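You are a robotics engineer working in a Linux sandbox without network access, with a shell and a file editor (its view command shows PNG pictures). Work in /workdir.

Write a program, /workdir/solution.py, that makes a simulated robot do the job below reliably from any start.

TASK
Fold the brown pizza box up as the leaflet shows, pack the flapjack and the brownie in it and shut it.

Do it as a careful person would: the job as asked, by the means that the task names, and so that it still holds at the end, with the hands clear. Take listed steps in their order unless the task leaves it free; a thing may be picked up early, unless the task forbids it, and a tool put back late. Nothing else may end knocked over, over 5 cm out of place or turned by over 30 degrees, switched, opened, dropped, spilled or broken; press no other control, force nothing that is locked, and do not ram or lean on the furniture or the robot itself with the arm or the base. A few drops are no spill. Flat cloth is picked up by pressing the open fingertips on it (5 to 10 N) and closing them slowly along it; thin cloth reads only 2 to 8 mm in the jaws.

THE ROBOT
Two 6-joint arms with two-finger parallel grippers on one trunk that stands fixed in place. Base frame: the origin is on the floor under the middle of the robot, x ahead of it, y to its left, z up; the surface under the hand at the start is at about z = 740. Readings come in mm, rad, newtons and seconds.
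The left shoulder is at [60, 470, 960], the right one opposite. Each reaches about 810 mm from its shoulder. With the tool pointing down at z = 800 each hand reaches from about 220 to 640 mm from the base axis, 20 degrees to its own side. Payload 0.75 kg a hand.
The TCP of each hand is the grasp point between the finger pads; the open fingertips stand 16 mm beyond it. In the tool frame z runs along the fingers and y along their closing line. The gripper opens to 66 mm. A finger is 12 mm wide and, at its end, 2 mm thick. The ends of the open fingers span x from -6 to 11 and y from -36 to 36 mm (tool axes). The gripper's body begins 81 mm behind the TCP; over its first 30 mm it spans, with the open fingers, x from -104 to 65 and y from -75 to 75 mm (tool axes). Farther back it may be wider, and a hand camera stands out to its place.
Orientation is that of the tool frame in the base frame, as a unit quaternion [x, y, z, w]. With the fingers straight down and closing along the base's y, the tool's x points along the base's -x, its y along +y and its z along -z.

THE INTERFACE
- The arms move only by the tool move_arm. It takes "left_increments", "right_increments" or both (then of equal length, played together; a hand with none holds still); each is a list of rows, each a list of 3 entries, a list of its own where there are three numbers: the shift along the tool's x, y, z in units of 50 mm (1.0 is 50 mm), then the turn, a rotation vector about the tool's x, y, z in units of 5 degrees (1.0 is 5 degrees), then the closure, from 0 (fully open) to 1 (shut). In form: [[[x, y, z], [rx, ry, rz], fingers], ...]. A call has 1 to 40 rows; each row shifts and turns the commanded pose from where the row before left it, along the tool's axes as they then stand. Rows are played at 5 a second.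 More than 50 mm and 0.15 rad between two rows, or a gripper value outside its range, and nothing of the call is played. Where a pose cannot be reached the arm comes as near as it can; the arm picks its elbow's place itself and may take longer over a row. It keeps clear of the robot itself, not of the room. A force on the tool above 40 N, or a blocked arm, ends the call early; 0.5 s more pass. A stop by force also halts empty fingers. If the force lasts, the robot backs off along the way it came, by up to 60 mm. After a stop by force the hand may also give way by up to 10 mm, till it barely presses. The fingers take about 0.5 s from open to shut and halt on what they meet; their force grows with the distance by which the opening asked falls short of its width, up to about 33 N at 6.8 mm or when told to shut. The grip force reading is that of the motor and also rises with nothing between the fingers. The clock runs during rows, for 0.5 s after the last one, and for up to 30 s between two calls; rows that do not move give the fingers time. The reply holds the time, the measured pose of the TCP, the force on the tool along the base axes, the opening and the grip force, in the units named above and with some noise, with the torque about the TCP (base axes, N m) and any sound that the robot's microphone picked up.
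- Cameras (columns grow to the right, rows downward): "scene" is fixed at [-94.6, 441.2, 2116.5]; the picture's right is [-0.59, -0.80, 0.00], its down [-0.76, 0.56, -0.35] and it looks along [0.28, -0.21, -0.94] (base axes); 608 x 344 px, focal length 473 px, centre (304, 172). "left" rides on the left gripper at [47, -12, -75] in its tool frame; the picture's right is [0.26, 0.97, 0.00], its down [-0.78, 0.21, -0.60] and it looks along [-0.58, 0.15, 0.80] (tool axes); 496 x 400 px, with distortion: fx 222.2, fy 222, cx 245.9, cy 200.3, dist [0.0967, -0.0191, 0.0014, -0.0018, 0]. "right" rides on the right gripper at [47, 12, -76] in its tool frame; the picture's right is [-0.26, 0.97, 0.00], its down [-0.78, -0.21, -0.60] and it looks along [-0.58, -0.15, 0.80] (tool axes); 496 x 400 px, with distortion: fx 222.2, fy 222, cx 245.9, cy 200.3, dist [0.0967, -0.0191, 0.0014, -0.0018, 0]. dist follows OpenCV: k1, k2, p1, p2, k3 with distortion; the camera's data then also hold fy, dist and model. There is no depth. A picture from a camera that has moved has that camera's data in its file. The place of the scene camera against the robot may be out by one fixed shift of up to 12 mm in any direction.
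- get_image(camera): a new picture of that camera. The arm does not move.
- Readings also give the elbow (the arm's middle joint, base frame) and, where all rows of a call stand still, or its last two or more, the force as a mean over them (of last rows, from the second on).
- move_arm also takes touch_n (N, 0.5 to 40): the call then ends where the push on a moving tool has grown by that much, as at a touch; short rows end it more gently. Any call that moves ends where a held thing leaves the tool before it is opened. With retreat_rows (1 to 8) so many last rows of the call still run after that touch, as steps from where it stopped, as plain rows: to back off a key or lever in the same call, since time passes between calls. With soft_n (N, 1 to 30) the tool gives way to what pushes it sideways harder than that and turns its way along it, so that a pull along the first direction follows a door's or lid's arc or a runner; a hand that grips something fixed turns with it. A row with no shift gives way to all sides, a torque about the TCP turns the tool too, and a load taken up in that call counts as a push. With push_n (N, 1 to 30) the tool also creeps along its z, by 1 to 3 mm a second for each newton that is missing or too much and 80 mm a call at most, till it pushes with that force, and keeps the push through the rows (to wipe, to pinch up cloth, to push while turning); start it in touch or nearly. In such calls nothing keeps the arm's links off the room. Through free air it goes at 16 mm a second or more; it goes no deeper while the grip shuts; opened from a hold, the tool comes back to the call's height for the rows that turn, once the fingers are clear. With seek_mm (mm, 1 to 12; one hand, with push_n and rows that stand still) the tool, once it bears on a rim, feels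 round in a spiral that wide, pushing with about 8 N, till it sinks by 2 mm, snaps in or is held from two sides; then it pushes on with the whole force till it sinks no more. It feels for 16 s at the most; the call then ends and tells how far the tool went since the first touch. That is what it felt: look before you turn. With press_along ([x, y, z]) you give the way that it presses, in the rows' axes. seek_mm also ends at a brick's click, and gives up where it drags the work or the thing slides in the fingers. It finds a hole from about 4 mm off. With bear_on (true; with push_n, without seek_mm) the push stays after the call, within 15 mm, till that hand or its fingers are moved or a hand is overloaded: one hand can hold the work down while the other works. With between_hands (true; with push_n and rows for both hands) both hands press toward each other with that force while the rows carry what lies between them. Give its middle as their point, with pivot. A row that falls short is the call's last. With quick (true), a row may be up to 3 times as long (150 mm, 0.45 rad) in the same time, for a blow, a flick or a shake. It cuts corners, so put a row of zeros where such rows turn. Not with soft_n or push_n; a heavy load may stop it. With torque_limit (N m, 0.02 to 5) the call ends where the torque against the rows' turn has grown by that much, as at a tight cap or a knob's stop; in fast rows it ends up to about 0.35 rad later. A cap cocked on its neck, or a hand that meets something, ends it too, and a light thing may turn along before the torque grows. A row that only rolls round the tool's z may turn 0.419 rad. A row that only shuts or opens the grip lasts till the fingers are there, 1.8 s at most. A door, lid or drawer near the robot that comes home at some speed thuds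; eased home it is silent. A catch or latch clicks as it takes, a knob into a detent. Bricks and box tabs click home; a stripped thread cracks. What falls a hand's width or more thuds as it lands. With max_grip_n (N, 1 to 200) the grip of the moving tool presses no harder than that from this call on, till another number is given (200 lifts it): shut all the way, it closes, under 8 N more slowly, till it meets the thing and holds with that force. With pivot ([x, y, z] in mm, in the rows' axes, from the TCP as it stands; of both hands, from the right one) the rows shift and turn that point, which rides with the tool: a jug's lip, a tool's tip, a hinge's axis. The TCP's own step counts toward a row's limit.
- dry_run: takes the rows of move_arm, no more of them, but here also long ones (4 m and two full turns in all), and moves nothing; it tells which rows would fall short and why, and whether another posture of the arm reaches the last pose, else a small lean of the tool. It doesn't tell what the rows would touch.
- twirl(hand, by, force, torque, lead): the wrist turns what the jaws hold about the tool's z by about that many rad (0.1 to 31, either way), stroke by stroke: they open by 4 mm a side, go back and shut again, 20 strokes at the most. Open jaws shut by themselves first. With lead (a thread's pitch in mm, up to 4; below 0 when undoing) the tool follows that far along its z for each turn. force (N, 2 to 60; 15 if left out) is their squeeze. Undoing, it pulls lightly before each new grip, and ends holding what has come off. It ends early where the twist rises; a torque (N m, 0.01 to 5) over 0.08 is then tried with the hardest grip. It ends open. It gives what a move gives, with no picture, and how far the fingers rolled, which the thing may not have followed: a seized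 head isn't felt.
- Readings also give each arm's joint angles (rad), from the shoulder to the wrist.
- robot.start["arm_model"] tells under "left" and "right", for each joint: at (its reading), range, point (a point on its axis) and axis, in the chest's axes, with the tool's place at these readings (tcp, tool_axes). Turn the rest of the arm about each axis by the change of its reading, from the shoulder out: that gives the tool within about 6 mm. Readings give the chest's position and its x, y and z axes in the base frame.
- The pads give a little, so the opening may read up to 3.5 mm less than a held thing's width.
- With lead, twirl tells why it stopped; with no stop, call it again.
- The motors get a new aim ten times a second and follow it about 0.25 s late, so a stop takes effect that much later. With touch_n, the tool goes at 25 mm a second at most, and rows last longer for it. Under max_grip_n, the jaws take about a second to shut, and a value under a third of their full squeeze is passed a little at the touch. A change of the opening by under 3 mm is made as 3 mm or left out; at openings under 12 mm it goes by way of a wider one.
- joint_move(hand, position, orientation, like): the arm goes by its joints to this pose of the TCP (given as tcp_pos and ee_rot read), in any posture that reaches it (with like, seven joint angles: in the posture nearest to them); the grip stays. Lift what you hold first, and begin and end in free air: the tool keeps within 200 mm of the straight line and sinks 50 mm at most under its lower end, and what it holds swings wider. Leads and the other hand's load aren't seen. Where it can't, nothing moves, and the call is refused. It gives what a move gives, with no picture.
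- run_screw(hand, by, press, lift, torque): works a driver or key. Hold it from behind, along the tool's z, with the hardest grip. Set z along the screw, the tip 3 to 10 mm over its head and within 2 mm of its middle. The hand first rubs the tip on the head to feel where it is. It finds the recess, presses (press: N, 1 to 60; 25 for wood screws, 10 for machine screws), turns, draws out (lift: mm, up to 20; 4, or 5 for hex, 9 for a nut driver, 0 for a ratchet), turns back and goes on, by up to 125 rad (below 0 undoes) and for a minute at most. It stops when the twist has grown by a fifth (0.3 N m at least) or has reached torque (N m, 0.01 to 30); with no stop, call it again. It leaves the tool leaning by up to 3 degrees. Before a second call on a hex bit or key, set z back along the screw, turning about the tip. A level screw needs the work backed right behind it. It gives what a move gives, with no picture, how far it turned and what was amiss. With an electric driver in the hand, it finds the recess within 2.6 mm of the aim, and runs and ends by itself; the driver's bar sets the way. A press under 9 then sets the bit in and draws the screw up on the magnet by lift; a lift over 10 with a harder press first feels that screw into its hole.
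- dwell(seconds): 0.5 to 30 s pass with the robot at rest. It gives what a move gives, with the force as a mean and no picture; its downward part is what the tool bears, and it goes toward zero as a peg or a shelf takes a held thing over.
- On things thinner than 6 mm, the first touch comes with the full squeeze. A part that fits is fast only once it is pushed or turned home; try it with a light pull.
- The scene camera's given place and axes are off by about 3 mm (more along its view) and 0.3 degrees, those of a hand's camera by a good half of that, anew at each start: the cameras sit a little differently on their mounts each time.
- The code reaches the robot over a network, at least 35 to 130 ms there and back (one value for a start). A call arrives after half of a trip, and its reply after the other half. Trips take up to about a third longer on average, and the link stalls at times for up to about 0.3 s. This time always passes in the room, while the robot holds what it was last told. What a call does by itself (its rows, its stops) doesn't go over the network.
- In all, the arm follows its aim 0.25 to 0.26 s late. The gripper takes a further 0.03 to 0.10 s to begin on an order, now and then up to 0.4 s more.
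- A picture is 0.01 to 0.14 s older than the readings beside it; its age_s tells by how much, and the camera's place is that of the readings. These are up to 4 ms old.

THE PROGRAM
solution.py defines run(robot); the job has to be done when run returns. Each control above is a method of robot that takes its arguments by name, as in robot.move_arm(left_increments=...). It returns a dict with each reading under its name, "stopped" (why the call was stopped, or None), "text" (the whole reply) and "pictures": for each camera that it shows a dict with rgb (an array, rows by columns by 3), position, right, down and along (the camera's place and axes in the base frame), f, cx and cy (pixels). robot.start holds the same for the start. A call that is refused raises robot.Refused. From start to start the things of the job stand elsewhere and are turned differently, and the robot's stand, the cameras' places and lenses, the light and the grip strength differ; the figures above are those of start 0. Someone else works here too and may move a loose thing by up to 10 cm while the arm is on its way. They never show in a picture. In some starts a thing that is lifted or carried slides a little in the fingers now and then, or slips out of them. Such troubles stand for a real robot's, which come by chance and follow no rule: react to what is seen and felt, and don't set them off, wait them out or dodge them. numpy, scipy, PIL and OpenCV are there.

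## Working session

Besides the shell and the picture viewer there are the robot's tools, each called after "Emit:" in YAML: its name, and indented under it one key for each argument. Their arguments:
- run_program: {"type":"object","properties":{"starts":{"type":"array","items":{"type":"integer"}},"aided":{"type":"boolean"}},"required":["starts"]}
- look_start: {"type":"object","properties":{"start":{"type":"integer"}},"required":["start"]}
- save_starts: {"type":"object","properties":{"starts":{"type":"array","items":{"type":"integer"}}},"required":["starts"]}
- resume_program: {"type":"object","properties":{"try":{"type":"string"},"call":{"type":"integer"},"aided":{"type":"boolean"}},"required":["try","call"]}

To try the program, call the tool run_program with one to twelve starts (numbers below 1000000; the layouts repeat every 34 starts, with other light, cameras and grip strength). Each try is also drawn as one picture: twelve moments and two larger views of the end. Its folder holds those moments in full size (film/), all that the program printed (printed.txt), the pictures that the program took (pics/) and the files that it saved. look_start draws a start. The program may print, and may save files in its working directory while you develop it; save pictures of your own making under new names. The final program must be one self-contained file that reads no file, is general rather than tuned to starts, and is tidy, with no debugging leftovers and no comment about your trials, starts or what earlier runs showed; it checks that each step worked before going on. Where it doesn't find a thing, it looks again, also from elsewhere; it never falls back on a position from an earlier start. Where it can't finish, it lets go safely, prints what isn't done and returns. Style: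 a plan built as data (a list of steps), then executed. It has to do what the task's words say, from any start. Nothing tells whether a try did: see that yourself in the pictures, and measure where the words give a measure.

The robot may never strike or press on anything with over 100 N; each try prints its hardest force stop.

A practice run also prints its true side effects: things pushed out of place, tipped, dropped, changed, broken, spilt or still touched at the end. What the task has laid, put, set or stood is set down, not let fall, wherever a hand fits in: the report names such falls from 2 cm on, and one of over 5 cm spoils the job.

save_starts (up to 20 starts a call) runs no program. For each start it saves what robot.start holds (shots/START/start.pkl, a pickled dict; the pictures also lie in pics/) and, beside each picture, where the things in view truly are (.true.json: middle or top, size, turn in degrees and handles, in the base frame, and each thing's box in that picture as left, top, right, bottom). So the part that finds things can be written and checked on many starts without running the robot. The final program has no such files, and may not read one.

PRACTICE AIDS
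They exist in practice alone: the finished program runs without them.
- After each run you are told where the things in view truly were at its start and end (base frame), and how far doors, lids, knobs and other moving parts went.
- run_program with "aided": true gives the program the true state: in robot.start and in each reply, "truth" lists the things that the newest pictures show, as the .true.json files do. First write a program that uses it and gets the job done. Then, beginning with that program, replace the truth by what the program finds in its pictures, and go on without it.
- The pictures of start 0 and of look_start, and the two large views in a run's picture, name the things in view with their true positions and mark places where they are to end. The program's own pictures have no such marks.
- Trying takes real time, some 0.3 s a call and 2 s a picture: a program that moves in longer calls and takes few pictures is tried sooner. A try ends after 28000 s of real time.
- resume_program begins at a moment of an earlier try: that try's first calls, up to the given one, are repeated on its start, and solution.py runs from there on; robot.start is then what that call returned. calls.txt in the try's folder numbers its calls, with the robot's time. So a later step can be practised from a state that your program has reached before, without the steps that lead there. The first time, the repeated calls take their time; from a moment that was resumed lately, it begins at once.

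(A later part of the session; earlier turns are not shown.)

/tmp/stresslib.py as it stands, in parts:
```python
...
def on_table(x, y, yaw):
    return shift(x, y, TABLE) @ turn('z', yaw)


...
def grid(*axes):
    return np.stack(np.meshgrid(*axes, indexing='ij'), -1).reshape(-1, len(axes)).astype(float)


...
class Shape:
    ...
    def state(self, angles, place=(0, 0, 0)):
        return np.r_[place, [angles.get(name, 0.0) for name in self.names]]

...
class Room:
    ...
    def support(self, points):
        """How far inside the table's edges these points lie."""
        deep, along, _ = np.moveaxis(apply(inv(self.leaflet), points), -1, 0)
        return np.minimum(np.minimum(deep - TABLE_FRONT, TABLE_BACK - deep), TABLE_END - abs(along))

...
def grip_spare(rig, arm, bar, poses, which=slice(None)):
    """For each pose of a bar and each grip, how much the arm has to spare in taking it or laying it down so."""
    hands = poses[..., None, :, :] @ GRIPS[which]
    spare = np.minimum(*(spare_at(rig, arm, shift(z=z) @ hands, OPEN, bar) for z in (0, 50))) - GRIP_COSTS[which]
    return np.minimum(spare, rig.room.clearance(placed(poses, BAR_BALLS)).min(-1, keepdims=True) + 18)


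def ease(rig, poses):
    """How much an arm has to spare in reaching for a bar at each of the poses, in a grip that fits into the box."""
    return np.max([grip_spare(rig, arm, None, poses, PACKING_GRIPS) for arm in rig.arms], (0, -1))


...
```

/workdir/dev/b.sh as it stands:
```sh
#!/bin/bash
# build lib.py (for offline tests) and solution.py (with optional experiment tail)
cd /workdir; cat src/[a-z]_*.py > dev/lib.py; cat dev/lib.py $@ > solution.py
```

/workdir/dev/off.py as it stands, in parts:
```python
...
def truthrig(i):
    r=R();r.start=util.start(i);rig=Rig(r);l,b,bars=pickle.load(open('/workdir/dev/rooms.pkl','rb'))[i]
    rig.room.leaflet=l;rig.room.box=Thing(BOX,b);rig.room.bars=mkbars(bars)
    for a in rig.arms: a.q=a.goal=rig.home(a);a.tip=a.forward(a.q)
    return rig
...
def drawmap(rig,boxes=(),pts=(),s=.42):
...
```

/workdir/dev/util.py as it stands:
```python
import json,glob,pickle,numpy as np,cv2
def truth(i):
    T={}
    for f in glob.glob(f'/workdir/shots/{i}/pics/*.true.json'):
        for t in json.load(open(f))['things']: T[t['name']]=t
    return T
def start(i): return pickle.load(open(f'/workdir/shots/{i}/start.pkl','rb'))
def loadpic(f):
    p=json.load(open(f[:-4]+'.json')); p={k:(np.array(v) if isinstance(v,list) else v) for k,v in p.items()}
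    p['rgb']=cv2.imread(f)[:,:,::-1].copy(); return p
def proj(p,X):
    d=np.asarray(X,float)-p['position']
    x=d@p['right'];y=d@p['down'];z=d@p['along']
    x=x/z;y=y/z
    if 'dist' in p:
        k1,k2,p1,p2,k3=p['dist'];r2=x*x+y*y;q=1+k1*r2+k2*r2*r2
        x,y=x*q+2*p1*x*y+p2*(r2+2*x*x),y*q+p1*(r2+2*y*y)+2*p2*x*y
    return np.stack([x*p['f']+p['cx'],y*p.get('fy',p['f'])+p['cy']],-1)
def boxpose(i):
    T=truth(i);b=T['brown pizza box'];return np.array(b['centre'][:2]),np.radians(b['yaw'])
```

```bash
cd /workdir; cat src/a_geometry.py src/b_arm.py src/c_box.py
```

```text
"""Fold the pizza box as its leaflet shows, pack the two bars in it and shut it.

Lengths are in mm, angles in degrees, forces in N. Poses are 4 x 4 matrices.
"""
import itertools
import re
from contextlib import suppress
from copy import copy
from dataclasses import dataclass, replace

import cv2
import numpy as np
from scipy import ndimage, optimize
from scipy.sparse import coo_matrix
from scipy.sparse.csgraph import dijkstra
from scipy.spatial import cKDTree
from scipy.spatial.distance import cdist
from scipy.spatial.transform import Rotation

TABLE = 740.0                          # height of the table top
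PLATE_FRONT, PLATE_TOP, PLATE_END = 175.0, 850.0, 675.0      # the robot's mounting plate, with some room round it


class Trouble(Exception):
    """A step did not work."""


# ---------------------------------------------------------------- geometry

inv = np.linalg.inv
norm = np.linalg.norm


def sin(degrees):
    return np.sin(np.radians(degrees))


def cos(degrees):
    return np.cos(np.radians(degrees))


def atan(y, x):
    return np.degrees(np.arctan2(y, x))


def acos(x):
    return np.degrees(np.arccos(np.clip(x, -1, 1)))


def wrap(degrees, period=360):
    return (degrees + period / 2) % period - period / 2


def unit(v):
    return v / (norm(v, axis=-1, keepdims=True) + 1e-12)


def shift(x=0.0, y=0.0, z=0.0):
    xyz = np.stack(np.broadcast_arrays(x, y, z), -1)
    m = np.tile(np.eye(4), xyz.shape[:-1] + (1, 1))
    m[..., :3, 3] = xyz
    return m


def turn(axis, degrees):
    i, j = {'x': (1, 2), 'y': (2, 0), 'z': (0, 1)}[axis]
    m = np.tile(np.eye(4), np.shape(degrees) + (1, 1))
    m[..., i, i] = m[..., j, j] = cos(degrees)
    m[..., j, i] = sin(degrees)
    m[..., i, j] = -m[..., j, i]
    return m


def frame(position, axes):
    m = shift(*position)
    m[:3, :3] = axes
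    return m


def on_table(x, y, yaw):
    return shift(x, y, TABLE) @ turn('z', yaw)


def place_of(pose):
    """x, y and yaw of a pose that lies on the table."""
    return np.array([pose[0, 3], pose[1, 3], atan(pose[1, 0], pose[0, 0])])


def from_vector(v):
    """The pose given by a shift and a rotation vector."""
    return frame(v[:3], Rotation.from_rotvec(v[3:], degrees=True).as_matrix())


def to_vector(pose):
    return np.r_[pose[:3, 3], Rotation.from_matrix(pose[:3, :3]).as_rotvec(degrees=True)]


def apply(pose, points):
    return points @ np.swapaxes(pose[..., :3, :3], -1, -2) + pose[..., None, :3, 3]


def between(a, b, mm, degrees):
    """Poses from just after a up to b, no farther apart than given."""
    v = to_vector(inv(a) @ b)
    count = int(np.ceil(max(norm(v[:3]) / mm, norm(v[3:]) / degrees, 1e-3)))
    return [a @ from_vector(v * k / count) for k in range(1, count + 1)]


def grid(*axes):
    return np.stack(np.meshgrid(*axes, indexing='ij'), -1).reshape(-1, len(axes)).astype(float)


def batches(array, size):
    return np.array_split(array, len(array) // size + 1)


def pointing(azimuth, tilt, roll=0.0):
    """Fingers lean toward the azimuth, away from straight down; at roll 0 the jaws close across that way."""
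    return turn('z', azimuth) @ turn('y', 180 - tilt) @ turn('z', roll)


# ---------------------------------------------------------------- the arms

OPEN = 66.0
FULL_GRIP = 200
TIP = shift(5, 0, 16)                  # between the finger ends, from the TCP; all hand poses are of this point
AXES = 'zyyzyz'
LIMITS = np.array([[-120, -95, 15, -168, 27, -168], [120, 70, 168, 168, 119, 168]])  # the wrist stays bent one way
REACH = 601.0                          # shoulder to wrist
STIFFNESS = 1.3                        # N for each mm that the fingers are off their aim, roughly
SAG = np.array([0, -.15, -.17, -.34, -.17, 0])        # degrees per N m of the arm's own weight
GIVE = np.array([.63, .26, .27, .57, .54, 2.9])       # degrees per N m of load
MOST_GIVE = 5.6                                       # with more, the arm counts as blocked
PLAY = np.array([.24, .04, .14, .19, .17, .34])       # degrees by which friction holds a joint back ...
PLAY_PER_WEIGHT = np.array([0, .09, .13, 0, 0, 0])    # ... and more per N m that it bears

# The hand as balls (x, y, z, radius). The fingers' y counts from their pads.
FINGER_BALLS = np.array([[0, 1, -6, 6], [-2, 3, -22, 10], [-5, 6, -45, 16], [-8, 10, -72, 22]], float)
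FINGER_CORNERS = np.array([[6, -1, 1], [6, 4, 1], [-6, -1, 1], [19, 28, -55], [14, 45, -90], [-35, -1, -90],
                           [-35, 45, -90]], float)
BODY_BALLS = np.array([[x, y, -115, 27] for x in (-21, 3) for y in (-55, -19, 19, 55)]
                      + [[42, y, -107, 24] for y in (-10, 10)]
                      + [[-62, 0, -142, 36], [-98, 0, -142, 36]]
                      + [[-8, 0, z, 38] for z in (-160, -195, -228)], float)
FOREARM_BALLS = np.array([[0, 0, z, 36] for z in range(0, 290, 40)], float)
UPPER_ARM_BALLS = 5


def hand_balls(gap):
    finger = FINGER_BALLS + [0, gap / 2, 0, 0]
    return np.vstack([finger, finger * [1, -1, 1, 1], BODY_BALLS])


UPPER_HAND = hand_balls(0)[:, 2] < -30
ARM = slice(len(UPPER_HAND), None)     # the balls of forearm and upper arm


def placed(pose, balls):
    centres = apply(pose, balls[..., :3])
    return np.concatenate([centres, np.broadcast_to(balls[..., 3:], centres.shape[:-1] + (1,))], -1)


def thinned(balls, cell):
    return balls[np.unique(np.round(balls[:, :3] / cell), axis=0, return_index=True)[1]]


def apart(a, b):
    """The gap between each of the balls a and the nearest of the balls b."""
    flat = a.reshape(-1, 4)
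    gaps = [(cdist(some[:, :3], b[:, :3]) - b[:, 3]).min(1) for some in batches(flat, 2000)]
    return (np.concatenate(gaps) - flat[:, 3]).reshape(a.shape[:-1])


@dataclass
class Way:
    """A waypoint of one hand."""
    pose: np.ndarray
    gap: float = OPEN
    load: tuple = (0, 0, 0)            # the force that the fingers are to exert there
    pace: float = 20                   # mm a row
    rest: int = 0                      # rows to stand still there

    def within(self, pose):
        return replace(self, pose=pose @ self.pose, load=pose[:3, :3] @ self.load)


class Arm:
    """Kinematics and compliance of one arm. Joint angles are true ones, and alike for both sides."""

    def __init__(self, name, start):
        self.name = name
        self.side = 1 if name == 'left' else -1
        model = start['arm_model'][name]
        point = np.array(model['point'])
        self.shoulder = point[1] + np.round(start['chest position'])
        upper = point[3] - point[1]
        self.upper, self.fore = norm(upper), norm(point[5] - point[3])
        self.bend = atan(norm(upper[:2]), upper[2]) - np.degrees(model['at'][1])
        self.hand = shift(z=norm(model['tcp'] - point[5])) @ TIP
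        self.offset = np.zeros(6)      # true minus read joint angles
        self.seat = np.eye(4)          # takes the arm from where it should be mounted to where it is
        self.lean = np.zeros(6)        # the way that each joint last turned
        self.load = np.zeros(3)
        self.read(start)
        self.gap = OPEN if self.width > OPEN - 3 else self.width
        self.mount = inv(self.read_tip) @ camera_pose(start['pictures'][name])   # as the robot takes it to be
        self.camera = self.mount       # as it is found to be
        self.sync()

    def frames(self, q):
        """The frames of the six joints and of the fingertips."""
        links = [shift(), shift(self.upper * sin(self.bend), 0, self.upper * cos(self.bend)),
                 shift(z=self.fore), shift(), shift(), self.hand]
        frames = [self.seat @ shift(*self.shoulder)]
        for j, link in enumerate(links):
            joint = frames.pop() @ turn(AXES[j], q[..., j])
            frames += [joint, joint @ link]
        return frames

    def forward(self, q):
        return self.frames(q)[-1]

    def solve(self, tip):
        """Joint angles for these poses, and how far inside the arm's range they lie (about in mm)."""
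        wrist = inv(self.seat) @ tip @ inv(self.hand)
        w = wrist[..., :3, 3] - self.shoulder
        out, far = norm(w[..., :2], axis=-1), norm(w, axis=-1)
        azimuth, rise = atan(w[..., 1], w[..., 0]), atan(w[..., 2], out)
        excess = self.upper ** 2 - self.fore ** 2
        lift = 90 - self.bend - rise - acos((far ** 2 + excess) / (2 * self.upper * far))
        pitch = 90 - rise + acos((far ** 2 - excess) / (2 * self.fore * far))
        m = turn('y', -pitch) @ turn('z', -azimuth) @ wrist
        q = np.stack([azimuth, lift, pitch - lift, atan(m[..., 1, 2], m[..., 0, 2]),
                      acos(m[..., 2, 2]), atan(m[..., 2, 1], -m[..., 2, 0])], -1)
        return q, np.minimum(self.slack(q), np.minimum(REACH - far, out - 170))

    @staticmethod
    def slack(q):
        housing = np.maximum(88 - q[..., 4], 125 - np.abs(q[..., 5]))   # it meets the forearm
        return 2 * np.minimum(np.minimum(q - LIMITS[0], LIMITS[1] - q).min(-1), housing)

    def balls(self, q, gap):
        """The hand, then forearm and upper arm, as balls."""
        frames = self.frames(q)
        upper = np.array([[0, 0, z, 45] for z in np.linspace(0, self.upper, UPPER_ARM_BALLS)])
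        return np.concatenate([placed(frames[-1], hand_balls(gap)), placed(frames[2], FOREARM_BALLS),
                               placed(frames[1], upper)], -2)

    def read(self, reply):
        axes = Rotation.from_quat(reply[self.name + '_ee_rot']).as_matrix()
        self.read_tip = frame(reply[self.name + '_tcp_pos'], axes) @ TIP
        self.q = self.solve(self.seat @ self.read_tip)[0] + self.offset
        self.tip = self.forward(self.q)
        self.width, self.force = reply[self.name + '_grip_width'], np.array(reply[self.name + '_wrist_force'])

    @property
    def holds_bar(self):
        return self.gap == 0 and 42 < self.width < 57

    def sync(self):
        """Take the place that the unloaded arm has got to as the one that it was sent to."""
        self.goal, self.load = self.q, np.zeros(3)
        self.sent = self.command(self.q, lean=self.lean)

    def command(self, q, load=(0, 0, 0), lean=0):
        """The TCP pose to ask for, so that the soft joints come to rest at q under that load."""
        frames = self.frames(q)
        at = np.array([f[:3, 3] for f in frames])
        axes = np.array([f[:3, 'xyz'.index(a)] for f, a in zip(frames, AXES)])

        def torque(point, force, joints):
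            return (np.cross(point - at[:6], force) * axes).sum(1) * (np.arange(6) < joints) / 1000

        weight = (torque((at[1] + at[2]) / 2, [0, 0, -7.8], 2) + torque((at[2] + at[3]) / 2, [0, 0, -7.8], 4)
                  + torque(apply(frames[6], np.array([[-5, 0, -136]]))[0], [0, 0, -8.8], 6))
        give = GIVE * torque(at[6], load, 6)
        give /= max(1, abs(give).max() / MOST_GIVE)
        ahead = SAG * weight + give + lean * (PLAY + PLAY_PER_WEIGHT * abs(weight))
        return inv(self.seat) @ self.forward(q - self.offset + ahead) @ inv(TIP)

    def aim(self, q):
        """The TCP pose and the opening to ask for, with q as the next goal."""
        self.lean = np.clip(self.lean + (q - self.goal) / .11, -1, 1)
        self.goal = q
        return self.command(q, self.load, self.lean), self.gap

    def aims(self, ways):
        """The aims that lead through the waypoints on straight lines."""
        aims = []
        for way in ways:
            poses = between(self.forward(self.goal), way.pose, way.pace, 6)
            loads = np.linspace(self.load, way.load, len(poses) + 1)[1:]
            self.gap = way.gap
            for pose, self.load in zip(poses, loads):
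                q, slack = self.solve(pose)
                if slack < -10 or abs(q - self.goal).max() > 40:
                    raise Trouble(f'the {self.name} hand cannot reach')
                aims.append(self.aim(q))
            aims += aims[-1:] * way.rest
        return aims

    def brace(self, load, count):
        """So many aims by which the hand stays where it is and comes to exert that force."""
        aims = []
        for self.load in np.linspace(self.load, load, count + 1)[1:]:
            aims.append(self.aim(self.goal))
        return aims

    def rows(self, pose, gap, count):
        """So many rows for move_arm that lead from the last aim to this one."""
        whole, rows = to_vector(inv(self.sent) @ pose), []
        for k in range(count):
            step = to_vector(inv(from_vector(whole * k / count)) @ from_vector(whole * (k + 1) / count))
            rows.append([(step[:3] / 50).tolist(), (step[3:] / 5).tolist(), float(1 - gap / OPEN)])
        self.sent = pose
        return rows

    def swing(self, a, b):
        """Joint angles on the straight way in joint space from just after a up to b."""
        tips = self.forward(np.linspace(a, b, 9))[:, :3, 3]
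        count = max(norm(np.diff(tips, axis=0), axis=1).max() * 8 / 44, norm(b - a) / 8.5, 1)
        return np.linspace(a, b, int(np.ceil(count)) + 1)[1:]


def camera_pose(picture):
    return frame(picture['position'], Rotation.from_matrix(
        np.array([picture['right'], picture['down'], picture['along']]).T).as_matrix())


# ---------------------------------------------------------------- the things
# Box frame: origin under the middle of the base, x to the right side wall, y toward the lid.

CARD = 3.0
PARKING = 6.0                          # what it costs to lay a bar aside, where a move of the box costs about 3


@dataclass
class Panel:
    outline: np.ndarray                # on the flat blank
    parent: str = ''
    hinge: tuple = (0, 0, 0)           # a point of the crease, and the way from the panel across it

    @property
    def crease(self):
        """A frame on the table under the crease, its x pointing away from the panel."""
        return shift(*self.hinge[:2]) @ turn('z', self.hinge[2])


def both_sides(half):
    return np.array(half + [(-x, y) for x, y in reversed(half)], float)


def blank_panels():
    panels = {
        'base': Panel(both_sides([(86.5, -91.5), (86.5, 91.5)])),
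        'front wall': Panel(both_sides([(88, -148.5), (88, -91.5)]), 'base', (0, -91.5, 90)),
        'wall top': Panel(both_sides([(84.2, -155.4), (84.2, -148.5)]), 'front wall', (0, -148.5, 90)),
        'inner wall': Panel(both_sides([(34, -211.5), (35, -214.5), (63, -214.5), (64, -211.5), (81.4, -211.5),
                                        (84.2, -155.4)]), 'wall top', (0, -155.4, 90)),
        'back wall': Panel(both_sides([(88, 91.5), (88, 148.5)]), 'base', (0, 91.5, -90)),
        'lid': Panel(both_sides([(83.5, 148.5), (83.5, 322)]), 'back wall', (0, 148.5, -90)),
        'flap': Panel(both_sides([(78.3, 322), (66.4, 372)]), 'lid', (0, 322, -90)),
    }
    wall = np.array([(86.5, -88.3), (144.2, -88.3), (144.2, 88.3), (86.5, 88.3)])
    ear = np.array([(89, 88.3), (142.4, 88.3), (142.4, 126.5), (132.5, 148.2), (89, 148.2)])
    wing = np.array([(82, 154), (92, 156.7), (104, 164.3), (115.5, 178.5), (124, 192.5), (132, 209.5), (132, 296.5),
                     (82, 316.3)])
    for side, u in (('right', 1), ('left', -1)):
        panels[f'{side} wall'] = Panel(wall * [u, 1], 'base', (86.5 * u, 0, 90 + 90 * u))
        panels[f'{side} wing'] = Panel(wing * [u, 1], 'lid', (82 * u, 250, 90 + 90 * u))
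        for end, v in (('back', 1), ('front', -1)):
            panels[f'{side} {end} ear'] = Panel(ear * [u, v], f'{side} wall', (86.5 * u, 88.3 * v, -90 * v))
    return panels


def rim(outline, spacing, inset=0.0):
    """Points along an outline, and the way outward at each."""
    ahead = np.roll(outline, -1, 0)
    sense = np.sign((outline[:, 0] * ahead[:, 1] - outline[:, 1] * ahead[:, 0]).sum())
    points, normals = [], []
    for a, b in zip(outline, ahead):
        length, along = norm(b - a), unit(b - a)
        if length > 3 * inset:
            for s in np.linspace(inset, length - inset, int((length - 2 * inset) / spacing + 1.5)):
                points.append(a + along * s)
                normals.append(sense * np.array([along[1], -along[0]]))
    return np.array(points), np.array(normals)


def with_column(points, value):
    return np.c_[points, np.broadcast_to(value, len(points))]


class Shape:
    """Flat panels joined by creases. Its state is x, y, yaw and one angle for each panel."""

    def __init__(self, panels, thickness):
        self.panels, self.thickness, self.names = panels, thickness, list(panels)
        self.pivots = [p.crease @ shift(z=thickness / 2) for p in panels.values()]
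        rims = [rim(p.outline, 5, 3) for p in panels.values()]
        self.rim, self.normal = np.vstack([r[0] for r in rims]), np.vstack([r[1] for r in rims])
        self.owner = np.concatenate([np.full(len(r[0]), k) for k, r in enumerate(rims)])
        self.border = [rim(p.outline, 20)[0] for p in panels.values()]

    def parts(self, state):
        """For each panel, the pose that takes it from the flat blank to its place."""
        poses = {'': on_table(state[..., 0], state[..., 1], state[..., 2])}
        for k, ((name, panel), pivot) in enumerate(zip(self.panels.items(), self.pivots)):
            poses[name] = poses[panel.parent] @ pivot @ turn('y', state[..., 3 + k]) @ inv(pivot)
        return np.stack([poses[name] for name in self.names], -3)

    def state(self, angles, place=(0, 0, 0)):
        return np.r_[place, [angles.get(name, 0.0) for name in self.names]]

    def outlines(self, state):
        """For each panel, points round its underside where it is now."""
        return [apply(part, with_column(border, 0)) for part, border in zip(self.parts(state), self.border)]

    def balls(self, state, without=()):
        points = []
        for name, pose, border in zip(self.names, self.parts(state), self.border):
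            middle = border.mean(0)
            for scale in (1, .65, .3) if np.ptp(border, axis=0).min() > 100 else (1,):
                if name not in without:
                    points.append(apply(pose, with_column(middle + scale * (border - middle), self.thickness / 2)))
        return with_column(np.vstack(points), self.thickness / 2)


BOX = Shape(blank_panels(), CARD)
BAR = Shape({'bar': Panel(both_sides([(26, -62.5), (26, 62.5)]))}, 16.0)
BAR_BALLS = BAR.balls(BAR.state({})) - [0, 0, TABLE, 0]
CARRIED_BALLS = np.vstack([BAR_BALLS, BAR_BALLS - abs(BAR_BALLS[:, 1:2]) * [0, 0, .25, 0]])     # an end may droop
# Weights for the logarithms of red, green and blue, over the table's, and a constant: 1 on that bar, 0 on card.
TINTS = {'flapjack': (-7.5, 14.4, -6.9, -.7), 'brownie': (5.7, -9.1, 3.4, 0)}


class Thing:
    """What is believed about one thing: its state and the covariance of that."""

    def __init__(self, shape, place):
        self.shape, self.state = shape, shape.state({}, place)
        self.cov = np.eye(len(self.state)) * 1e-6

    @property
    def pose(self):
        return on_table(*self.state[:3])

    @property
    def angles(self):
        return dict(zip(self.shape.names, self.state[3:]))

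    def expect(self, index, value, spread):
        self.state[index] = value
        self.cov[index], self.cov[:, index] = 0, 0
        self.cov[index, index] = np.square(spread)

    def expect_place(self, place, mm, degrees):
        self.expect([0, 1, 2], place, [mm, mm, degrees])

    def expect_angles(self, angles, spread):
        for name, angle in angles.items():
            self.expect(3 + self.shape.names.index(name), angle, spread)

    def roughly(self, mm, degrees, fold_degrees=0):
        """The same belief, but less sure of the place and of the creases that are folded."""
        belief = Thing(self.shape, self.state[:3])
        belief.expect_place(self.state[:3], mm, degrees)
        belief.expect_angles({name: angle for name, angle in self.angles.items() if abs(angle) > 3}, fold_degrees)
        return belief

    def balls(self):
        return self.shape.balls(self.state)



class Bar(Thing):
    def __init__(self, name):
        super().__init__(BAR, (400, 0, 0))
        self.name = name
        self.lost = True               # it may lie elsewhere
        self.height = 0.0              # of what it lies on
        self.parking = PARKING
        self.handed_on = False         # it has been laid down for the other arm to take

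    @property
    def pose(self):
        return shift(z=self.height) @ super().pose
```

```bash
cd /workdir; cat dev/stress.py; cat dev/stressall.sh; cat /tmp/stress/9_0.txt | head -60
```

```text
"""stress.py layout trials [first seed]: the planner on an ideal robot, with bars that are moved, slip and are nudged badly"""
import sys,os,types,time,pickle,util,io,contextlib,numpy as np
i,N=int(sys.argv[1]),int(sys.argv[2]);S0=int(sys.argv[3]) if len(sys.argv)>3 else 0
m=types.ModuleType('sol');sys.modules['sol']=m;G=m.__dict__;exec(open(os.environ.get('SRC','/workdir/dev/lib.py')).read(),G)
globals().update({k:v for k,v in G.items() if not k.startswith('__')})
np.set_printoptions(precision=0,suppress=True,linewidth=200)
class Mock:
    start=util.start(i);soft=False;Refused=KeyError
    def reply(s):
        r={'stopped':None,'text':''}
        for a in s.rig.arms:
            p=a.forward(a.goal)@inv(TIP)
            r.update({a.name+'_tcp_pos':p[:3,3],a.name+'_ee_rot':Rotation.from_matrix(p[:3,:3]).as_quat(),a.name+'_grip_width':(51 if s.soft else 1.8) if a.gap==0 else a.gap,a.name+'_wrist_force':[0,0,0],a.name+'_grasp_force':0})
        return r
    def move_arm(s,max_grip_n=None,**kw):
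        if max_grip_n: s.soft=max_grip_n<10
        return s.reply()
    def dwell(s,seconds): return s.reply()
LOG=[]
def log(*a): LOG.append(' '.join(map(str,a)))
def free(rig,bar,place): return G['bar_room'](rig,bar,on_table(*place))>3 and min(norm(np.r_[place[:2],750]-a.shoulder) for a in rig.arms)<760 and rig.room.clearance(placed(on_table(*place),BAR_BALLS)).min()>15
def confirm(rig,arm,thing):
    if thing.shape is BAR and thing.name==T['moved'] :
        T['n']-=1
        if T['n']==0:
            for _ in range(50):
                a=rnd.uniform(0,360);p=thing.state[:3]+np.r_[rnd.uniform(40,100)*np.array([cos(a),sin(a)]),rnd.uniform(-25,25)]
                if free(rig,thing,p): rig.room.put(thing,p);log('  moved',thing.name,p);raise Trouble('moved')
def seek_bar(rig,bar):
    rig.room.put(bar,bar.state[:3]+rnd.normal(size=3)*([5,5,6] if bar.cov[0,0]>100 else [1.5,1.5,1]));bar.lost=False;log('  seek',bar.name,bar.state[:3])
def inspect(rig,guesses,*a,**k):
    box=rig.room.box;box.expect_angles(guesses[0],1);box.expect_place(box.state[:3]+rnd.normal(size=3)*[3,3,1.2],1,1)
def find_bar(views,room,bar): bar.lost=False
G.update(seek_bar=seek_bar,inspect=inspect,find_bar=find_bar);Rig.confirm=confirm;Rig.look_over=lambda *a,**k:None
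for cls in (Crease,Ear,RaiseFront,RollFront,RaiseLid,Shut):
    cls.perform=lambda s,rig,*h:setattr(s,'ok',True);cls.done=lambda s,rig:getattr(s,'ok',False)
def wrapf(owner,name,after):
    f=getattr(owner,name) if owner else G[name]
    def g(*a,**k): r=f(*a,**k);after(r,*a);return r
    setattr(owner,name,g) if owner else G.__setitem__(name,g)
wrapf(None,'park',lambda r,rig,bar,*a:log('  park' if r else '  cannot',bar.name,bar.state[:3],bar.handed_on))
wrapf(None,'nudge',lambda r,rig,bar:r and log('  nudge',bar.name,bar.state[:3]))
wrapf(Slide,'along',lambda r,s,rig,path:log('  slide',rig.room.box.state[:3]))
lay=G['lay_bar']
def lay_bar(rig,arm,bar,grip,target,height):
    T['slip']-=1
    if T['slip']==0:
        path=rig.route(arm,arm.goal,arm.solve(shift(z=height)@target@grip)[0],0,bar,grip)
        if path is not None:
            q=path[rnd.integers(len(path))];p=place_of(arm.forward(q)@inv(grip))
            if G['bar_room'](rig,bar,on_table(*p))>0:
                rig.play({arm:[arm.aim(q)]});M.soft=False;arm.width=0;log('  slip',p);raise Trouble('slip')
            log('  (slip would land on something)',p)
    lay(rig,arm,bar,grip,target,height)
G['lay_bar']=lay_bar
known=None
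for seed in range(S0,S0+N):
    rnd=np.random.default_rng([i,seed]);T=dict(moved=rnd.choice(['flapjack','brownie','brownie']),n=rnd.choice([1,1,1,2,3,4,6]),slip=rnd.choice([0,0,1,2,3,4]))
    M=Mock();rig=M.rig=Rig(M);l,b,places=pickle.load(open('/workdir/dev/rooms.pkl','rb'))[i];LOG.clear();t=time.time()
    for a in rig.arms: a.q=a.goal=rig.home(a);a.tip=a.forward(a.q);a.sync()
    rig.room.leaflet=l;rig.room.box=Thing(BOX,b);rig.room.bars=[Bar(n) for n in TINTS]
    for bar,p in zip(rig.room.bars,places): rig.room.put(bar,p+rnd.normal(size=3)*[4,4,1])
    plan=make_plan(*rig.room.bars);steps=list(plan);st=Stations(rig);out=io.StringIO();res='done'
    cache=f'/tmp/known{i}.pkl'
    if known is None and os.path.exists(cache): known=pickle.load(open(cache,'rb'))
    if known: st.known={(s,None):k for s,k in zip(steps,known)}
    else:
        st.choose(plan,0);known=[st.known[s,None] for s in steps];pickle.dump(known,open(cache,'wb'))
    try:
        with contextlib.redirect_stdout(out):
            while plan: log('==',plan[0].title);carry_out(rig,st,plan);plan.pop(0)
    except Trouble as e: res='FAIL '+str(e)
    L='\n'.join(LOG);os.makedirs('/tmp/stress',exist_ok=True);open(f'/tmp/stress/{i}_{seed}.txt','w').write(L+'\n'+out.getvalue())
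    tr=[x.split(': ')[-1] for x in out.getvalue().splitlines() if not x.endswith(('moved','slip'))]
    print(i,seed,res,f'{time.time()-t:.0f}s',*(f'{k[0]}{L.count("  "+k+" ")}' for k in('slide','park','nudge')),len(tr),set(tr) or '',flush=True)
#!/bin/bash
# stressall.sh trials seed0 layouts...
cd /workdir; N=$1; S=$2; shift; shift; cp dev/lib.py /tmp/stresslib.py; : > /tmp/stress.txt
printf '%s\n' "$@" | SRC=/tmp/stresslib.py OMP_NUM_THREADS=1 OPENBLAS_NUM_THREADS=1 xargs -P2 -n1 sh -c "./py dev/stress.py \$0 $N $S >> /tmp/stress.txt 2>&1"
== fold up the right wall
  seek flapjack [ 258.  -36. -151.]
  seek brownie [439. -43. -49.]
  cannot flapjack [ 258.  -36. -151.] False
  cannot flapjack [ 258.  -36. -151.] False
  cannot flapjack [ 258.  -36. -151.] False
  cannot flapjack [ 258.  -36. -151.] False
  park brownie [ 560. -160.  -30.] False
  cannot flapjack [ 258.  -36. -151.] False
  cannot brownie [ 560. -160.  -30.] False
  park flapjack [620. 290. 150.] False
  cannot flapjack [620. 290. 150.] False
  cannot flapjack [620. 290. 150.] False
  cannot flapjack [620. 290. 150.] False
  slide [380. 150.  55.]
  cannot flapjack [620. 290. 150.] False
== fold up the left wall
  cannot flapjack [620. 290. 150.] False
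  cannot flapjack [620. 290. 150.] False
  cannot flapjack [620. 290. 150.] False
  cannot flapjack [620. 290. 150.] False
  cannot flapjack [620. 290. 150.] False
  cannot flapjack [620. 290. 150.] False
fold up the left wall: a bar is in the way
fold up the left wall: a bar is in the way
fold up the left wall: a bar is in the way
fold up the left wall: a bar is in the way
fold up the left wall: a bar is in the way
fold up the left wall: a bar is in the way
```

```bash
cd /workdir; grep -n "def drawmap" -A28 dev/off.py; grep -n "def truthrig" -A14 dev/off.py
```

```text
55:def drawmap(rig,boxes=(),pts=(),s=.42):
56-    "top view: x up, y left"
57-    im=np.full((int(1000*s),int(1500*s),3),255,np.uint8)
58-    def px(p): p=np.atleast_2d(p);return np.round(np.c_[(900-p[:,1])*s,(950-p[:,0])*s]).astype(np.int32)
59-    def poly(T,P,c,fill=False):
60-        q=px(apply(T,with_column(np.array(P,float),0)))
61-        cv2.fillPoly(im,[q],c) if fill else cv2.polylines(im,[q],True,c,1)
62-    L=rig.room.leaflet;poly(L,[(-450,-650),(250,-650),(250,650),(-450,650)],(225,225,225),1);poly(L,[(0,-210),(190,-210),(190,210),(0,210)],(200,120,0),1)
63-    poly(np.eye(4),[(175,-900),(175,900)],(0,0,0))
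64-    for a in rig.arms: cv2.circle(im,tuple(map(int,px(a.shoulder)[0])),int(600*s),(150,150,150),1)
65-    for p,c in pts:
66-        for q in px(p): cv2.circle(im,tuple(map(int,q)),1,c,-1)
67-    for k,(st,c) in enumerate(list(boxes)+[(rig.room.box.state,(0,90,160))]):
68-        for part,pan in zip(BOX.parts(st),BOX.panels.values()): poly(part,pan.outline,c)
69-    for b in rig.room.bars: poly(b.pose,BAR.panels['bar'].outline,(0,0,200),1)
70-    return im
71-def mockstate(i,k):
72-    import shutil,os;os.makedirs('/workdir/runs/m',exist_ok=True);shutil.copy(f'/tmp/mock/{i}/state{k}.pkl','/workdir/runs/m/');r=loadstate('m',k);shutil.rmtree('/workdir/runs/m');return r
73-def picfile(run,call):
74-    d=sorted(glob.glob(f'/workdir/runs/{run}*'),key=len)[0];calls=[int(l.split()[0]) for l in open(d+'/calls.txt') if 'get_image' in l]
75-    files=sorted(glob.glob(d+'/pics/*.png'),key=lambda f:int(f.split('/')[-1].split('_')[0]))
76-    return files[-(len(calls)-calls.index(call))]
77-def picc(run,call,rig):
78-    f=picfile(run,call);return View(util.loadpic(f),{a.name:a for a in rig.arms}.get(f[:-4].split('_')[-1]))
37:def truthrig(i):
38-    r=R();r.start=util.start(i);rig=Rig(r);l,b,bars=pickle.load(open('/workdir/dev/rooms.pkl','rb'))[i]
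39-    rig.room.leaflet=l;rig.room.box=Thing(BOX,b);rig.room.bars=mkbars(bars)
40-    for a in rig.arms: a.q=a.goal=rig.home(a);a.tip=a.forward(a.q)
41-    return rig
42-def loadstate(run,k):
43-    d=pickle.load(open(sorted(glob.glob(f'/workdir/runs/{run}*'),key=len)[0]+f'/state{k}.pkl','rb'))
44-    def thing(v):
45-        t=Thing(BOX if v['shape'] else BAR,(0,0,0));vars(t).update({k:x for k,x in v.items() if k!='shape'});return t
46-    rig=Rig.__new__(Rig);rig.heard,rig.arms,rig.doubts='',[],[]
47-    for v in d['arms']:
48-        a=Arm.__new__(Arm);vars(a).update(v);rig.arms.append(a)
49-    rig.room=Room([a.shoulder for a in rig.arms]);rig.room.leaflet=d['leaflet'];rig.room.box=thing(d['box'])
50-    bars=[oldbar(b,k) for k,b in enumerate(d['bars'])];rig.room.bars=bars[:d.get('loose',2)]
51-    return rig,make_plan(*([Bar('flapjack'),Bar('brownie')]+bars)[-2:])[-d['left']:]
```

```bash
cd /workdir; cat src/f_roles.py src/j_move.py
```

```text
# ---------------------------------------------------------------- sharing a step out between the hands

ENOUGH = 25.0                          # room to spare beyond this counts no more
UP = np.array([0, 0, 1.])


@dataclass
class Role:
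    """One manner in which a hand can do its part of a step: named beats, each a list of waypoints."""
    beats: dict                        # in the box's frame
    cost: float = 0
    pick: tuple = ()                   # poses in the base frame by which the hand first takes a bar


class Part:
    """All roles for one part of a step in which the hand keeps clear of the box."""

    def __init__(self, roles, course, touched):
        roles = list(roles)
        ways = [list(itertools.chain(*role.beats.values())) for role in roles]
        poses = np.array([[way.pose for way in row] for row in ways])
        loads = np.array([[way.load for way in row] for row in ways], float)
        beats = [beat for beat, own in roles[0].beats.items() for _ in own]
        self.keys = [0]                # the waypoints at which it is checked that nothing is in the way
        for k in range(1, len(beats)):
            if beats[k] not in beats[k + 1:] or norm(to_vector(inv(poses[0, self.keys[-1]]) @ poses[0, k])) > 30:
                self.keys.append(k)
        self.beats = [beats[k] for k in self.keys]
        self.presses = (loads[0, self.keys, 2] < 0) & (poses[0, self.keys, 2, 3] < 15)
        balls = placed(poses[:, self.keys], np.array([hand_balls(ways[0][k].gap) for k in self.keys]))
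        room = np.minimum(apart(balls, raised_balls(course, touched)).min((1, 2)) + (6 if touched else -3),
                          (balls @ [0, 0, 1, -1])[..., UPPER_HAND].min((1, 2)))
        poses[..., :3, 3] += loads / STIFFNESS
        fit = room > 0
        self.roles = list(itertools.compress(roles, fit))
        self.poses, self.loads, self.balls = poses[fit], loads[fit], balls[fit]
        self.room, self.costs = np.minimum(2 * room[fit], ENOUGH), np.array([role.cost for role in self.roles])

    def fitness(self, arm, room, pose):
        """For each role, its key postures and how much the arm has to spare in it with the box at that pose."""
        poses = pose @ self.poses
        q, slack = arm.solve(poses)
        supported = room.support(apply(pose, self.balls[:, self.presses, 0, :3])).min(1, initial=np.inf) - 12
        levers = poses[..., :3, 3] - arm.shoulder
        swerve = GIVE[0] * abs(np.cross(levers, self.loads @ pose[:3, :3].T)[..., 2]).max(1) / 1000
        strength = 1 / (1 + (swerve / MOST_GIVE) ** 8)         # an arm is weak across the way that it reaches
        spare = np.min([slack.min(1), self.room, supported], 0)
        spare = np.minimum(spare, 4 + (spare - 4) * strength)
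        spare[abs(np.diff(q, axis=1)).max((1, 2)) > 120] = -1
        able = spare > 0
        if able.any():
            near = room.clearance(placed(pose, self.balls[able].reshape(-1, 4))).reshape(able.sum(), -1)
            spare[able] = np.minimum(spare[able], near.min(1))
        return q[:, self.keys], spare

    def moments(self, other, order):
        """Pairs of own and other keys: the one hand moves while the other stands where it last stopped."""
        times = [[order.index(beat) for beat in part.beats] for part in (self, other)]
        pairs = [(i, np.searchsorted(times[1], t) - 1) for i, t in enumerate(times[0]) if times[1][0] < t < times[1][-1]]
        pairs += [(np.searchsorted(times[0], t) - 1, j) for j, t in enumerate(times[1]) if times[0][0] < t < times[0][-1]]
        return pairs


@dataclass
class Cast:
    """Which arm takes the leading role, and the roles of the other arm."""
    spare: float
    arm: Arm
    roles: list


class Casting:
    """Finds the best cast of a step for any place of the box."""

    def __init__(self, rig, step, angles, now=True):
        self.rig = rig
        leading, *helping = step.parts(angles)
        course = [angles | change for change in step.course]
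        self.lead = Part(leading, course, step.touched)
        self.helps = [Part(roles, course[:min(stages, default=None)], touched) for roles, touched, *stages in helping]
        self.moments = [self.lead.moments(part, step.order) for part in self.helps]
        self.between = [np.min([[apart(part.balls[:, j], balls[i]).min(1) for balls in self.lead.balls]
                                for i, j in moments], 0) - 10 for part, moments in zip(self.helps, self.moments)]
        low = self.lead.balls.reshape(-1, 4)
        self.floor = np.vstack([low[low[:, 2] - low[:, 3] < BAR.thickness + 4], floor_balls(course)])
        self.raised = thinned(raised_balls(course), 16)
        picks = np.array([role.pick * now for role in self.lead.roles]).reshape(len(self.lead.roles), -1, 4, 4)
        self.picking = placed(picks, hand_balls(OPEN)).reshape(len(picks), -1, 4)
        room = rig.room.clearance(self.picking).min(1, initial=ENOUGH)
        self.reach = {arm: np.minimum(arm.solve(picks)[1].min(1, initial=ENOUGH), room) for arm in rig.arms}

    def best(self, place):
        pose, room, best = on_table(*place), self.rig.room, Cast(0, None, [])
        for arm in self.rig.arms:
            q, spare = self.lead.fitness(arm, room, pose)
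            spare = np.minimum(spare, self.reach[arm]) - self.lead.costs
            if spare.max() <= best.spare:
                continue
            helps = [part.fitness(self.rig.other(arm), room, pose) for part in self.helps]
            for k in np.argsort(-spare)[:8]:
                if spare[k] <= best.spare:
                    break
                chosen = [self.partner(n, arm, k, q[k], *fit, best.spare) for n, fit in enumerate(helps)]
                picking = 2 * apart(self.picking[k], placed(pose, self.raised)).min(initial=ENOUGH)
                total = min([spare[k], picking] + [score for score, _ in chosen])
                if total > best.spare:
                    best = Cast(total, arm, [self.lead.roles[k]] + [role for _, role in chosen])
        return best

    def partner(self, n, arm, k, lead_q, q, spare, least):
        """The role for a helping part that goes best with the leading role k, and its score."""
        part, other, best = self.helps[n], self.rig.other(arm), (least, None)
        own, theirs = np.array(self.moments[n]).T
        bound = np.minimum(spare, self.between[n][k]) - part.costs
        tries = [j for j in np.argsort(-bound)[:12] if bound[j] > least]
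        if tries:
            lead = arm.balls(lead_q[own], OPEN)
            for j, balls in zip(tries, other.balls(q[tries][:, theirs], 0)):
                if bound[j] > best[0]:
                    near = min(min(apart(a[ARM], b).min(), apart(b[ARM], a).min()) for a, b in zip(lead, balls))
                    best = max(best, (min(bound[j], near - 15), part.roles[j]), key=lambda pair: pair[0])
        return best


def raised_balls(course, without=()):
    """Balls along the panels that stand up at some time, in the box's frame."""
    balls = np.vstack([BOX.balls(BOX.state(angles), without) for angles in course]) - [0, 0, TABLE, 0]
    return np.vstack([balls[balls[:, 2] > 12], [0, 0, -1e3, 0]])


def floor_balls(course):
    """Balls along the panels that come as low as a bar's top at some time, in the box's frame."""
    balls = np.vstack([BOX.balls(BOX.state(angles)) for angles in course]) - [0, 0, TABLE, 0]
    return balls[balls[:, 2] < BAR.thickness + 8]


class Hand:
    """An arm at work in a role."""

    def __init__(self, rig, arm, role):
        self.rig, self.arm, self.role = rig, arm, role
        self.frame = rig.room.box.pose

    def come(self, beat, look=True):
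        """Go to where the beat begins and take a fresh look at the box from there."""
        box, first = self.rig.room.box, self.role.beats[beat][0]
        self.rig.travel_to(self.arm, box.pose @ first.pose, first.gap)
        if look:
            self.rig.confirm(self.arm, box)
        self.frame = box.pose

    def play(self, beat, braced_by=None):
        self.follow(self.role.beats[beat], braced_by)

    def follow(self, ways, braced_by=None):
        """A hand that holds the box meanwhile leans against the push."""
        aims = {hand.arm: [] for hand in (self, braced_by) if hand}
        for way in ways:
            own = self.arm.aims([way.within(self.frame)])
            aims[self.arm] += own
            if braced_by:
                holder, against = braced_by.arm, -.7 * self.arm.load[:2]
                aims[holder] += holder.brace(np.r_[against / max(1, norm(against) / 12), holder.load[2]], len(own))
        self.rig.play(aims)

    @property
    def lag(self):
        """From where the fingers were meant to be to where they are, in the box's axes."""
        return self.frame[:3, :3].T @ (self.arm.tip - self.arm.forward(self.arm.goal))[:3, 3]

    def feel(self, beat, direction, braced_by=None):
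        """Play a beat that ends against something, and shift the role to where that was met."""
        self.play(beat, braced_by)
        off = self.lag @ direction
        self.frame = self.frame @ shift(*off * direction)
        return off

    def hold_down(self, force, look=True):
        """Press on the box till the arm's own reading shows about that force."""
        self.come('hold', look)
        self.feel('hold', UP)
        way = self.role.beats['hold'][-1]
        for _ in range(3):
            missing = force - self.arm.force[2]
            if abs(missing) > 2:
                way = replace(way, load=way.load - .7 * missing * UP, rest=2)
                self.follow([way])


# ---------------------------------------------------------------- moving the box


class Slide(Step):
    """Take the box by a side wall, or press on the flat blank with both fingertips, and slide it along a path."""
    order = ('take', 'leave')
    touched = WALLS

    def parts(self, angles):
        grips = list(wall_grips(angles, (-45, 0, 45), (-40, -20, 0, 20, 40)))
        return [map(self.pinching, grips) if grips else self.dragging()]

    @staticmethod
    def pinching(grip):
        return Role({'take': taking(grip) + [Way(shift(z=2) @ grip, 0)], 'leave': leaving(grip)},
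                    cost=4 * (1 + grip[2, 2]) * 5 + abs(grip[1, 3]) / 20)

    @staticmethod
    def dragging():
        for v, azimuth, tilt, roll in itertools.product((-35, 35, 235), range(0, 360, 30), TILTS, (0, 180)):
            above, near, on = (shift(0, v, z + 5 * sin(tilt)) @ pointing(azimuth, tilt, roll) for z in (70, CARD + 9, CARD))
            yield Role({'take': [Way(above), Way(near), Way(on, load=(0, 0, -3), pace=3), Way(on, load=(0, 0, -14), rest=1)],
                        'leave': [Way(on), Way(near, pace=5), Way(above)]}, cost=abs(tilt - 30) / 6 + v / 60)

    def leg(self, rig, path):
        """The hand and the role that get farthest along the path, and how far."""
        part, options = Casting(rig, self, rig.room.box.angles).lead, []
        for arm in rig.arms:
            q, spare = map(np.array, zip(*(part.fitness(arm, rig.room, on_table(*place)) for place in path)))
            spare[1:][abs(np.diff(q, axis=0)).max((2, 3)) > 60] = -1
            spare = np.minimum.accumulate(spare)
            for role, own in zip(part.roles, spare.T):
                count = max((own > 3).sum(), min((own > 0).sum(), 3))
                options.append((count, min(own[count - 1], 15) - role.cost, arm, role))
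        count, _, arm, role = max(options, key=lambda option: option[:2])
        if count < 2:
            raise Trouble('no hand can move the box')
        return Hand(rig, arm, role), count

    def along(self, rig, path):
        box = rig.room.box
        hand, count = self.leg(rig, path)
        hand.come('take')
        held = hand.role.beats['take'][-1]
        if held.gap:
            hand.feel('take', UP)
        else:
            hand.play('take')
            check_pinch(hand)
        held, lag = held.within(inv(box.pose) @ hand.frame), hand.lag
        ways = []
        for before, place in zip(path, path[1:count]):
            way = held.within(on_table(*place))
            heading = unit((way.pose - on_table(*before) @ held.pose)[:3, 3])
            ways.append(replace(way, load=way.load - .3 * way.load[2] * heading, pace=16))
        rig.go(hand.arm, ways)
        hand.frame = on_table(*path[count - 1]) @ inv(box.pose) @ hand.frame
        goal, onward = ways[-1].pose[:2, 3] + hand.frame[:2, :2] @ lag[:2], np.zeros(2)
        for _ in range(2):
            short = goal - hand.arm.tip[:2, 3]
            if norm(short) > 2:
                onward = (onward + short) / max(1, norm(onward + short) / 12)
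                rig.go(hand.arm, [replace(ways[-1], pace=5)], shift(*onward))
        box.expect_place(path[count - 1], 10, 3)
        hand.play('leave')
```

```bash
cd /workdir; dev/b.sh; cat > /tmp/t1.py <<'E'
from off import *
rig=truthrig(9)
ims=[]
for i in (9,4,23,21):
    rig=truthrig(i)
    bar=rig.room.bars[0]
    P=on_table(*grid(range(-10,790,15),range(-610,950,15),range(0,180,30)).T)
    P=P[rig.room.support(P[:,:3,3])>30]
    e=ease(rig,P)
    pts=P[:,:3,3]
    import collections
    d=collections.defaultdict(list)
    for p,x in zip(pts,e): d[tuple(p)].append(x)
    allp=np.array([k for k,v in d.items() if min(v)>6]);some=np.array([k for k,v in d.items() if min(v)<=6<max(v)])
    ims.append(drawmap(rig,pts=[(allp,(0,200,0)),(some,(0,200,220))]))
    for b in rig.room.bars:
        print(i,b.name,b.state[:3].round(),[grip_spare(rig,a,b,b.pose).round() for a in rig.arms])
cv2.imwrite('/tmp/m.png',np.vstack([np.hstack(ims[:2]),np.hstack(ims[2:])]))
E
./py /tmp/t1.py
```

```text
9 flapjack [ 265.  -37. -150.] [array([-117., -110.,  -89.,  -88.,  -57.,  -71.,  -24.,  -53.,   10.,  -10.,   14.,   -8.,    4.,   -5.,   -6.,  -17.,  -26.,  -29.,  -43.,  -43.,  -28.,  -24.]), array([ 21.,  21.,  22.,  22.,  20.,  21.,  22.,  22.,  23.,  14.,  14.,   5.,   4.,  -7.,  -6., -17., -16., -25., -25., -31., -32., -34.])]
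9 brownie [439. -45. -52.] [array([-63., -61., -55., -53., -48., -46., -44., -43., -41., -41., -40., -41., -43., -43., -47., -48., -52., -54., -60., -62., -70., -72.]), array([-139., -131., -110., -102.,  -79.,  -71.,  -47.,  -52.,  -19.,  -21.,   19.,   -3.,   24.,   -0.,   15.,    7.,  -18.,  -21.,  -40.,  -40.,  -30.,  -27.])]
4 flapjack [ 490. -105. -140.] [array([-288., -281., -260., -252., -229., -220., -196., -187., -161., -151., -124., -114.,  -88.,  -78.,  -53.,  -43.,  -25.,  -26.,   -3.,  -13.,  -34.,  -38.]), array([-12.,  -8.,   1.,   4.,  11.,  13.,  18.,  19.,  23.,  23.,  25.,  25.,  23.,  22.,  19.,  18.,  12.,  10.,   3.,  -0., -10., -14.])]
4 brownie [586.  55.  27.] [array([  -8.,   -7.,    3.,    6.,   11.,    8.,   -8.,  -21.,  -34.,  -43.,  -66.,  -75., -100., -109., -133., -142., -164., -173., -194., -202., -222., -229.]), array([-216., -212., -201., -197., -186., -182., -172., -168., -158., -155., -145., -142., -135., -133., -127., -125., -121., -119., -117., -117., -117., -117.])]
23 flapjack [430. -40.  67.] [array([   3.,    2.,    4.,    6.,   21.,   22.,   19.,   16.,    2.,   -8.,  -27.,  -35.,  -59.,  -67.,  -90.,  -98., -120., -128., -149., -156., -176., -182.]), array([ 13.,  15.,  20.,  22.,  22.,  22.,  23.,  23.,  24.,  24.,  24.,  22.,  16.,  13.,   4.,  -0., -25., -26., -29., -30., -40., -44.])]
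23 brownie [568. -34. 169.] [array([-225., -220., -205., -199., -184., -178., -162., -157., -141., -135., -119., -114., -100.,  -95.,  -82.,  -78.,  -67.,  -63.,  -56.,  -53.,  -48.,  -47.]), array([   9.,    9.,    8.,    7.,    2.,   -3.,  -22.,  -21.,  -39.,  -47.,  -66.,  -74.,  -96., -104., -125., -133., -153., -160., -180., -187., -205., -211.])]
21 flapjack [ 534.  -30. -161.] [array([-248., -241., -221., -214., -192., -184., -161., -152., -128., -119.,  -94.,  -85.,  -62.,  -53.,  -31.,  -22.,   -8.,   -1.,    7.,    9.,   -5.,   -6.]), array([ -29.,  -28.,  -30.,  -29.,  -26.,  -25.,  -22.,  -25.,  -33.,  -36.,  -46.,  -50.,  -62.,  -66.,  -79.,  -83.,  -96., -100., -114., -118., -131., -136.])]
21 brownie [665. 211. 167.] [array([-113., -110., -100.,  -97.,  -88.,  -85.,  -77.,  -75.,  -68.,  -66.,  -60.,  -58.,  -55.,  -54.,  -52.,  -51.,  -50.,  -50.,  -52.,  -52.,  -56.,  -57.]), array([-178., -183., -196., -202., -219., -226., -246., -254., -276., -285., -307., -316., -340., -348., -372., -380., -402., -410., -431., -438., -457., -464.])]
```

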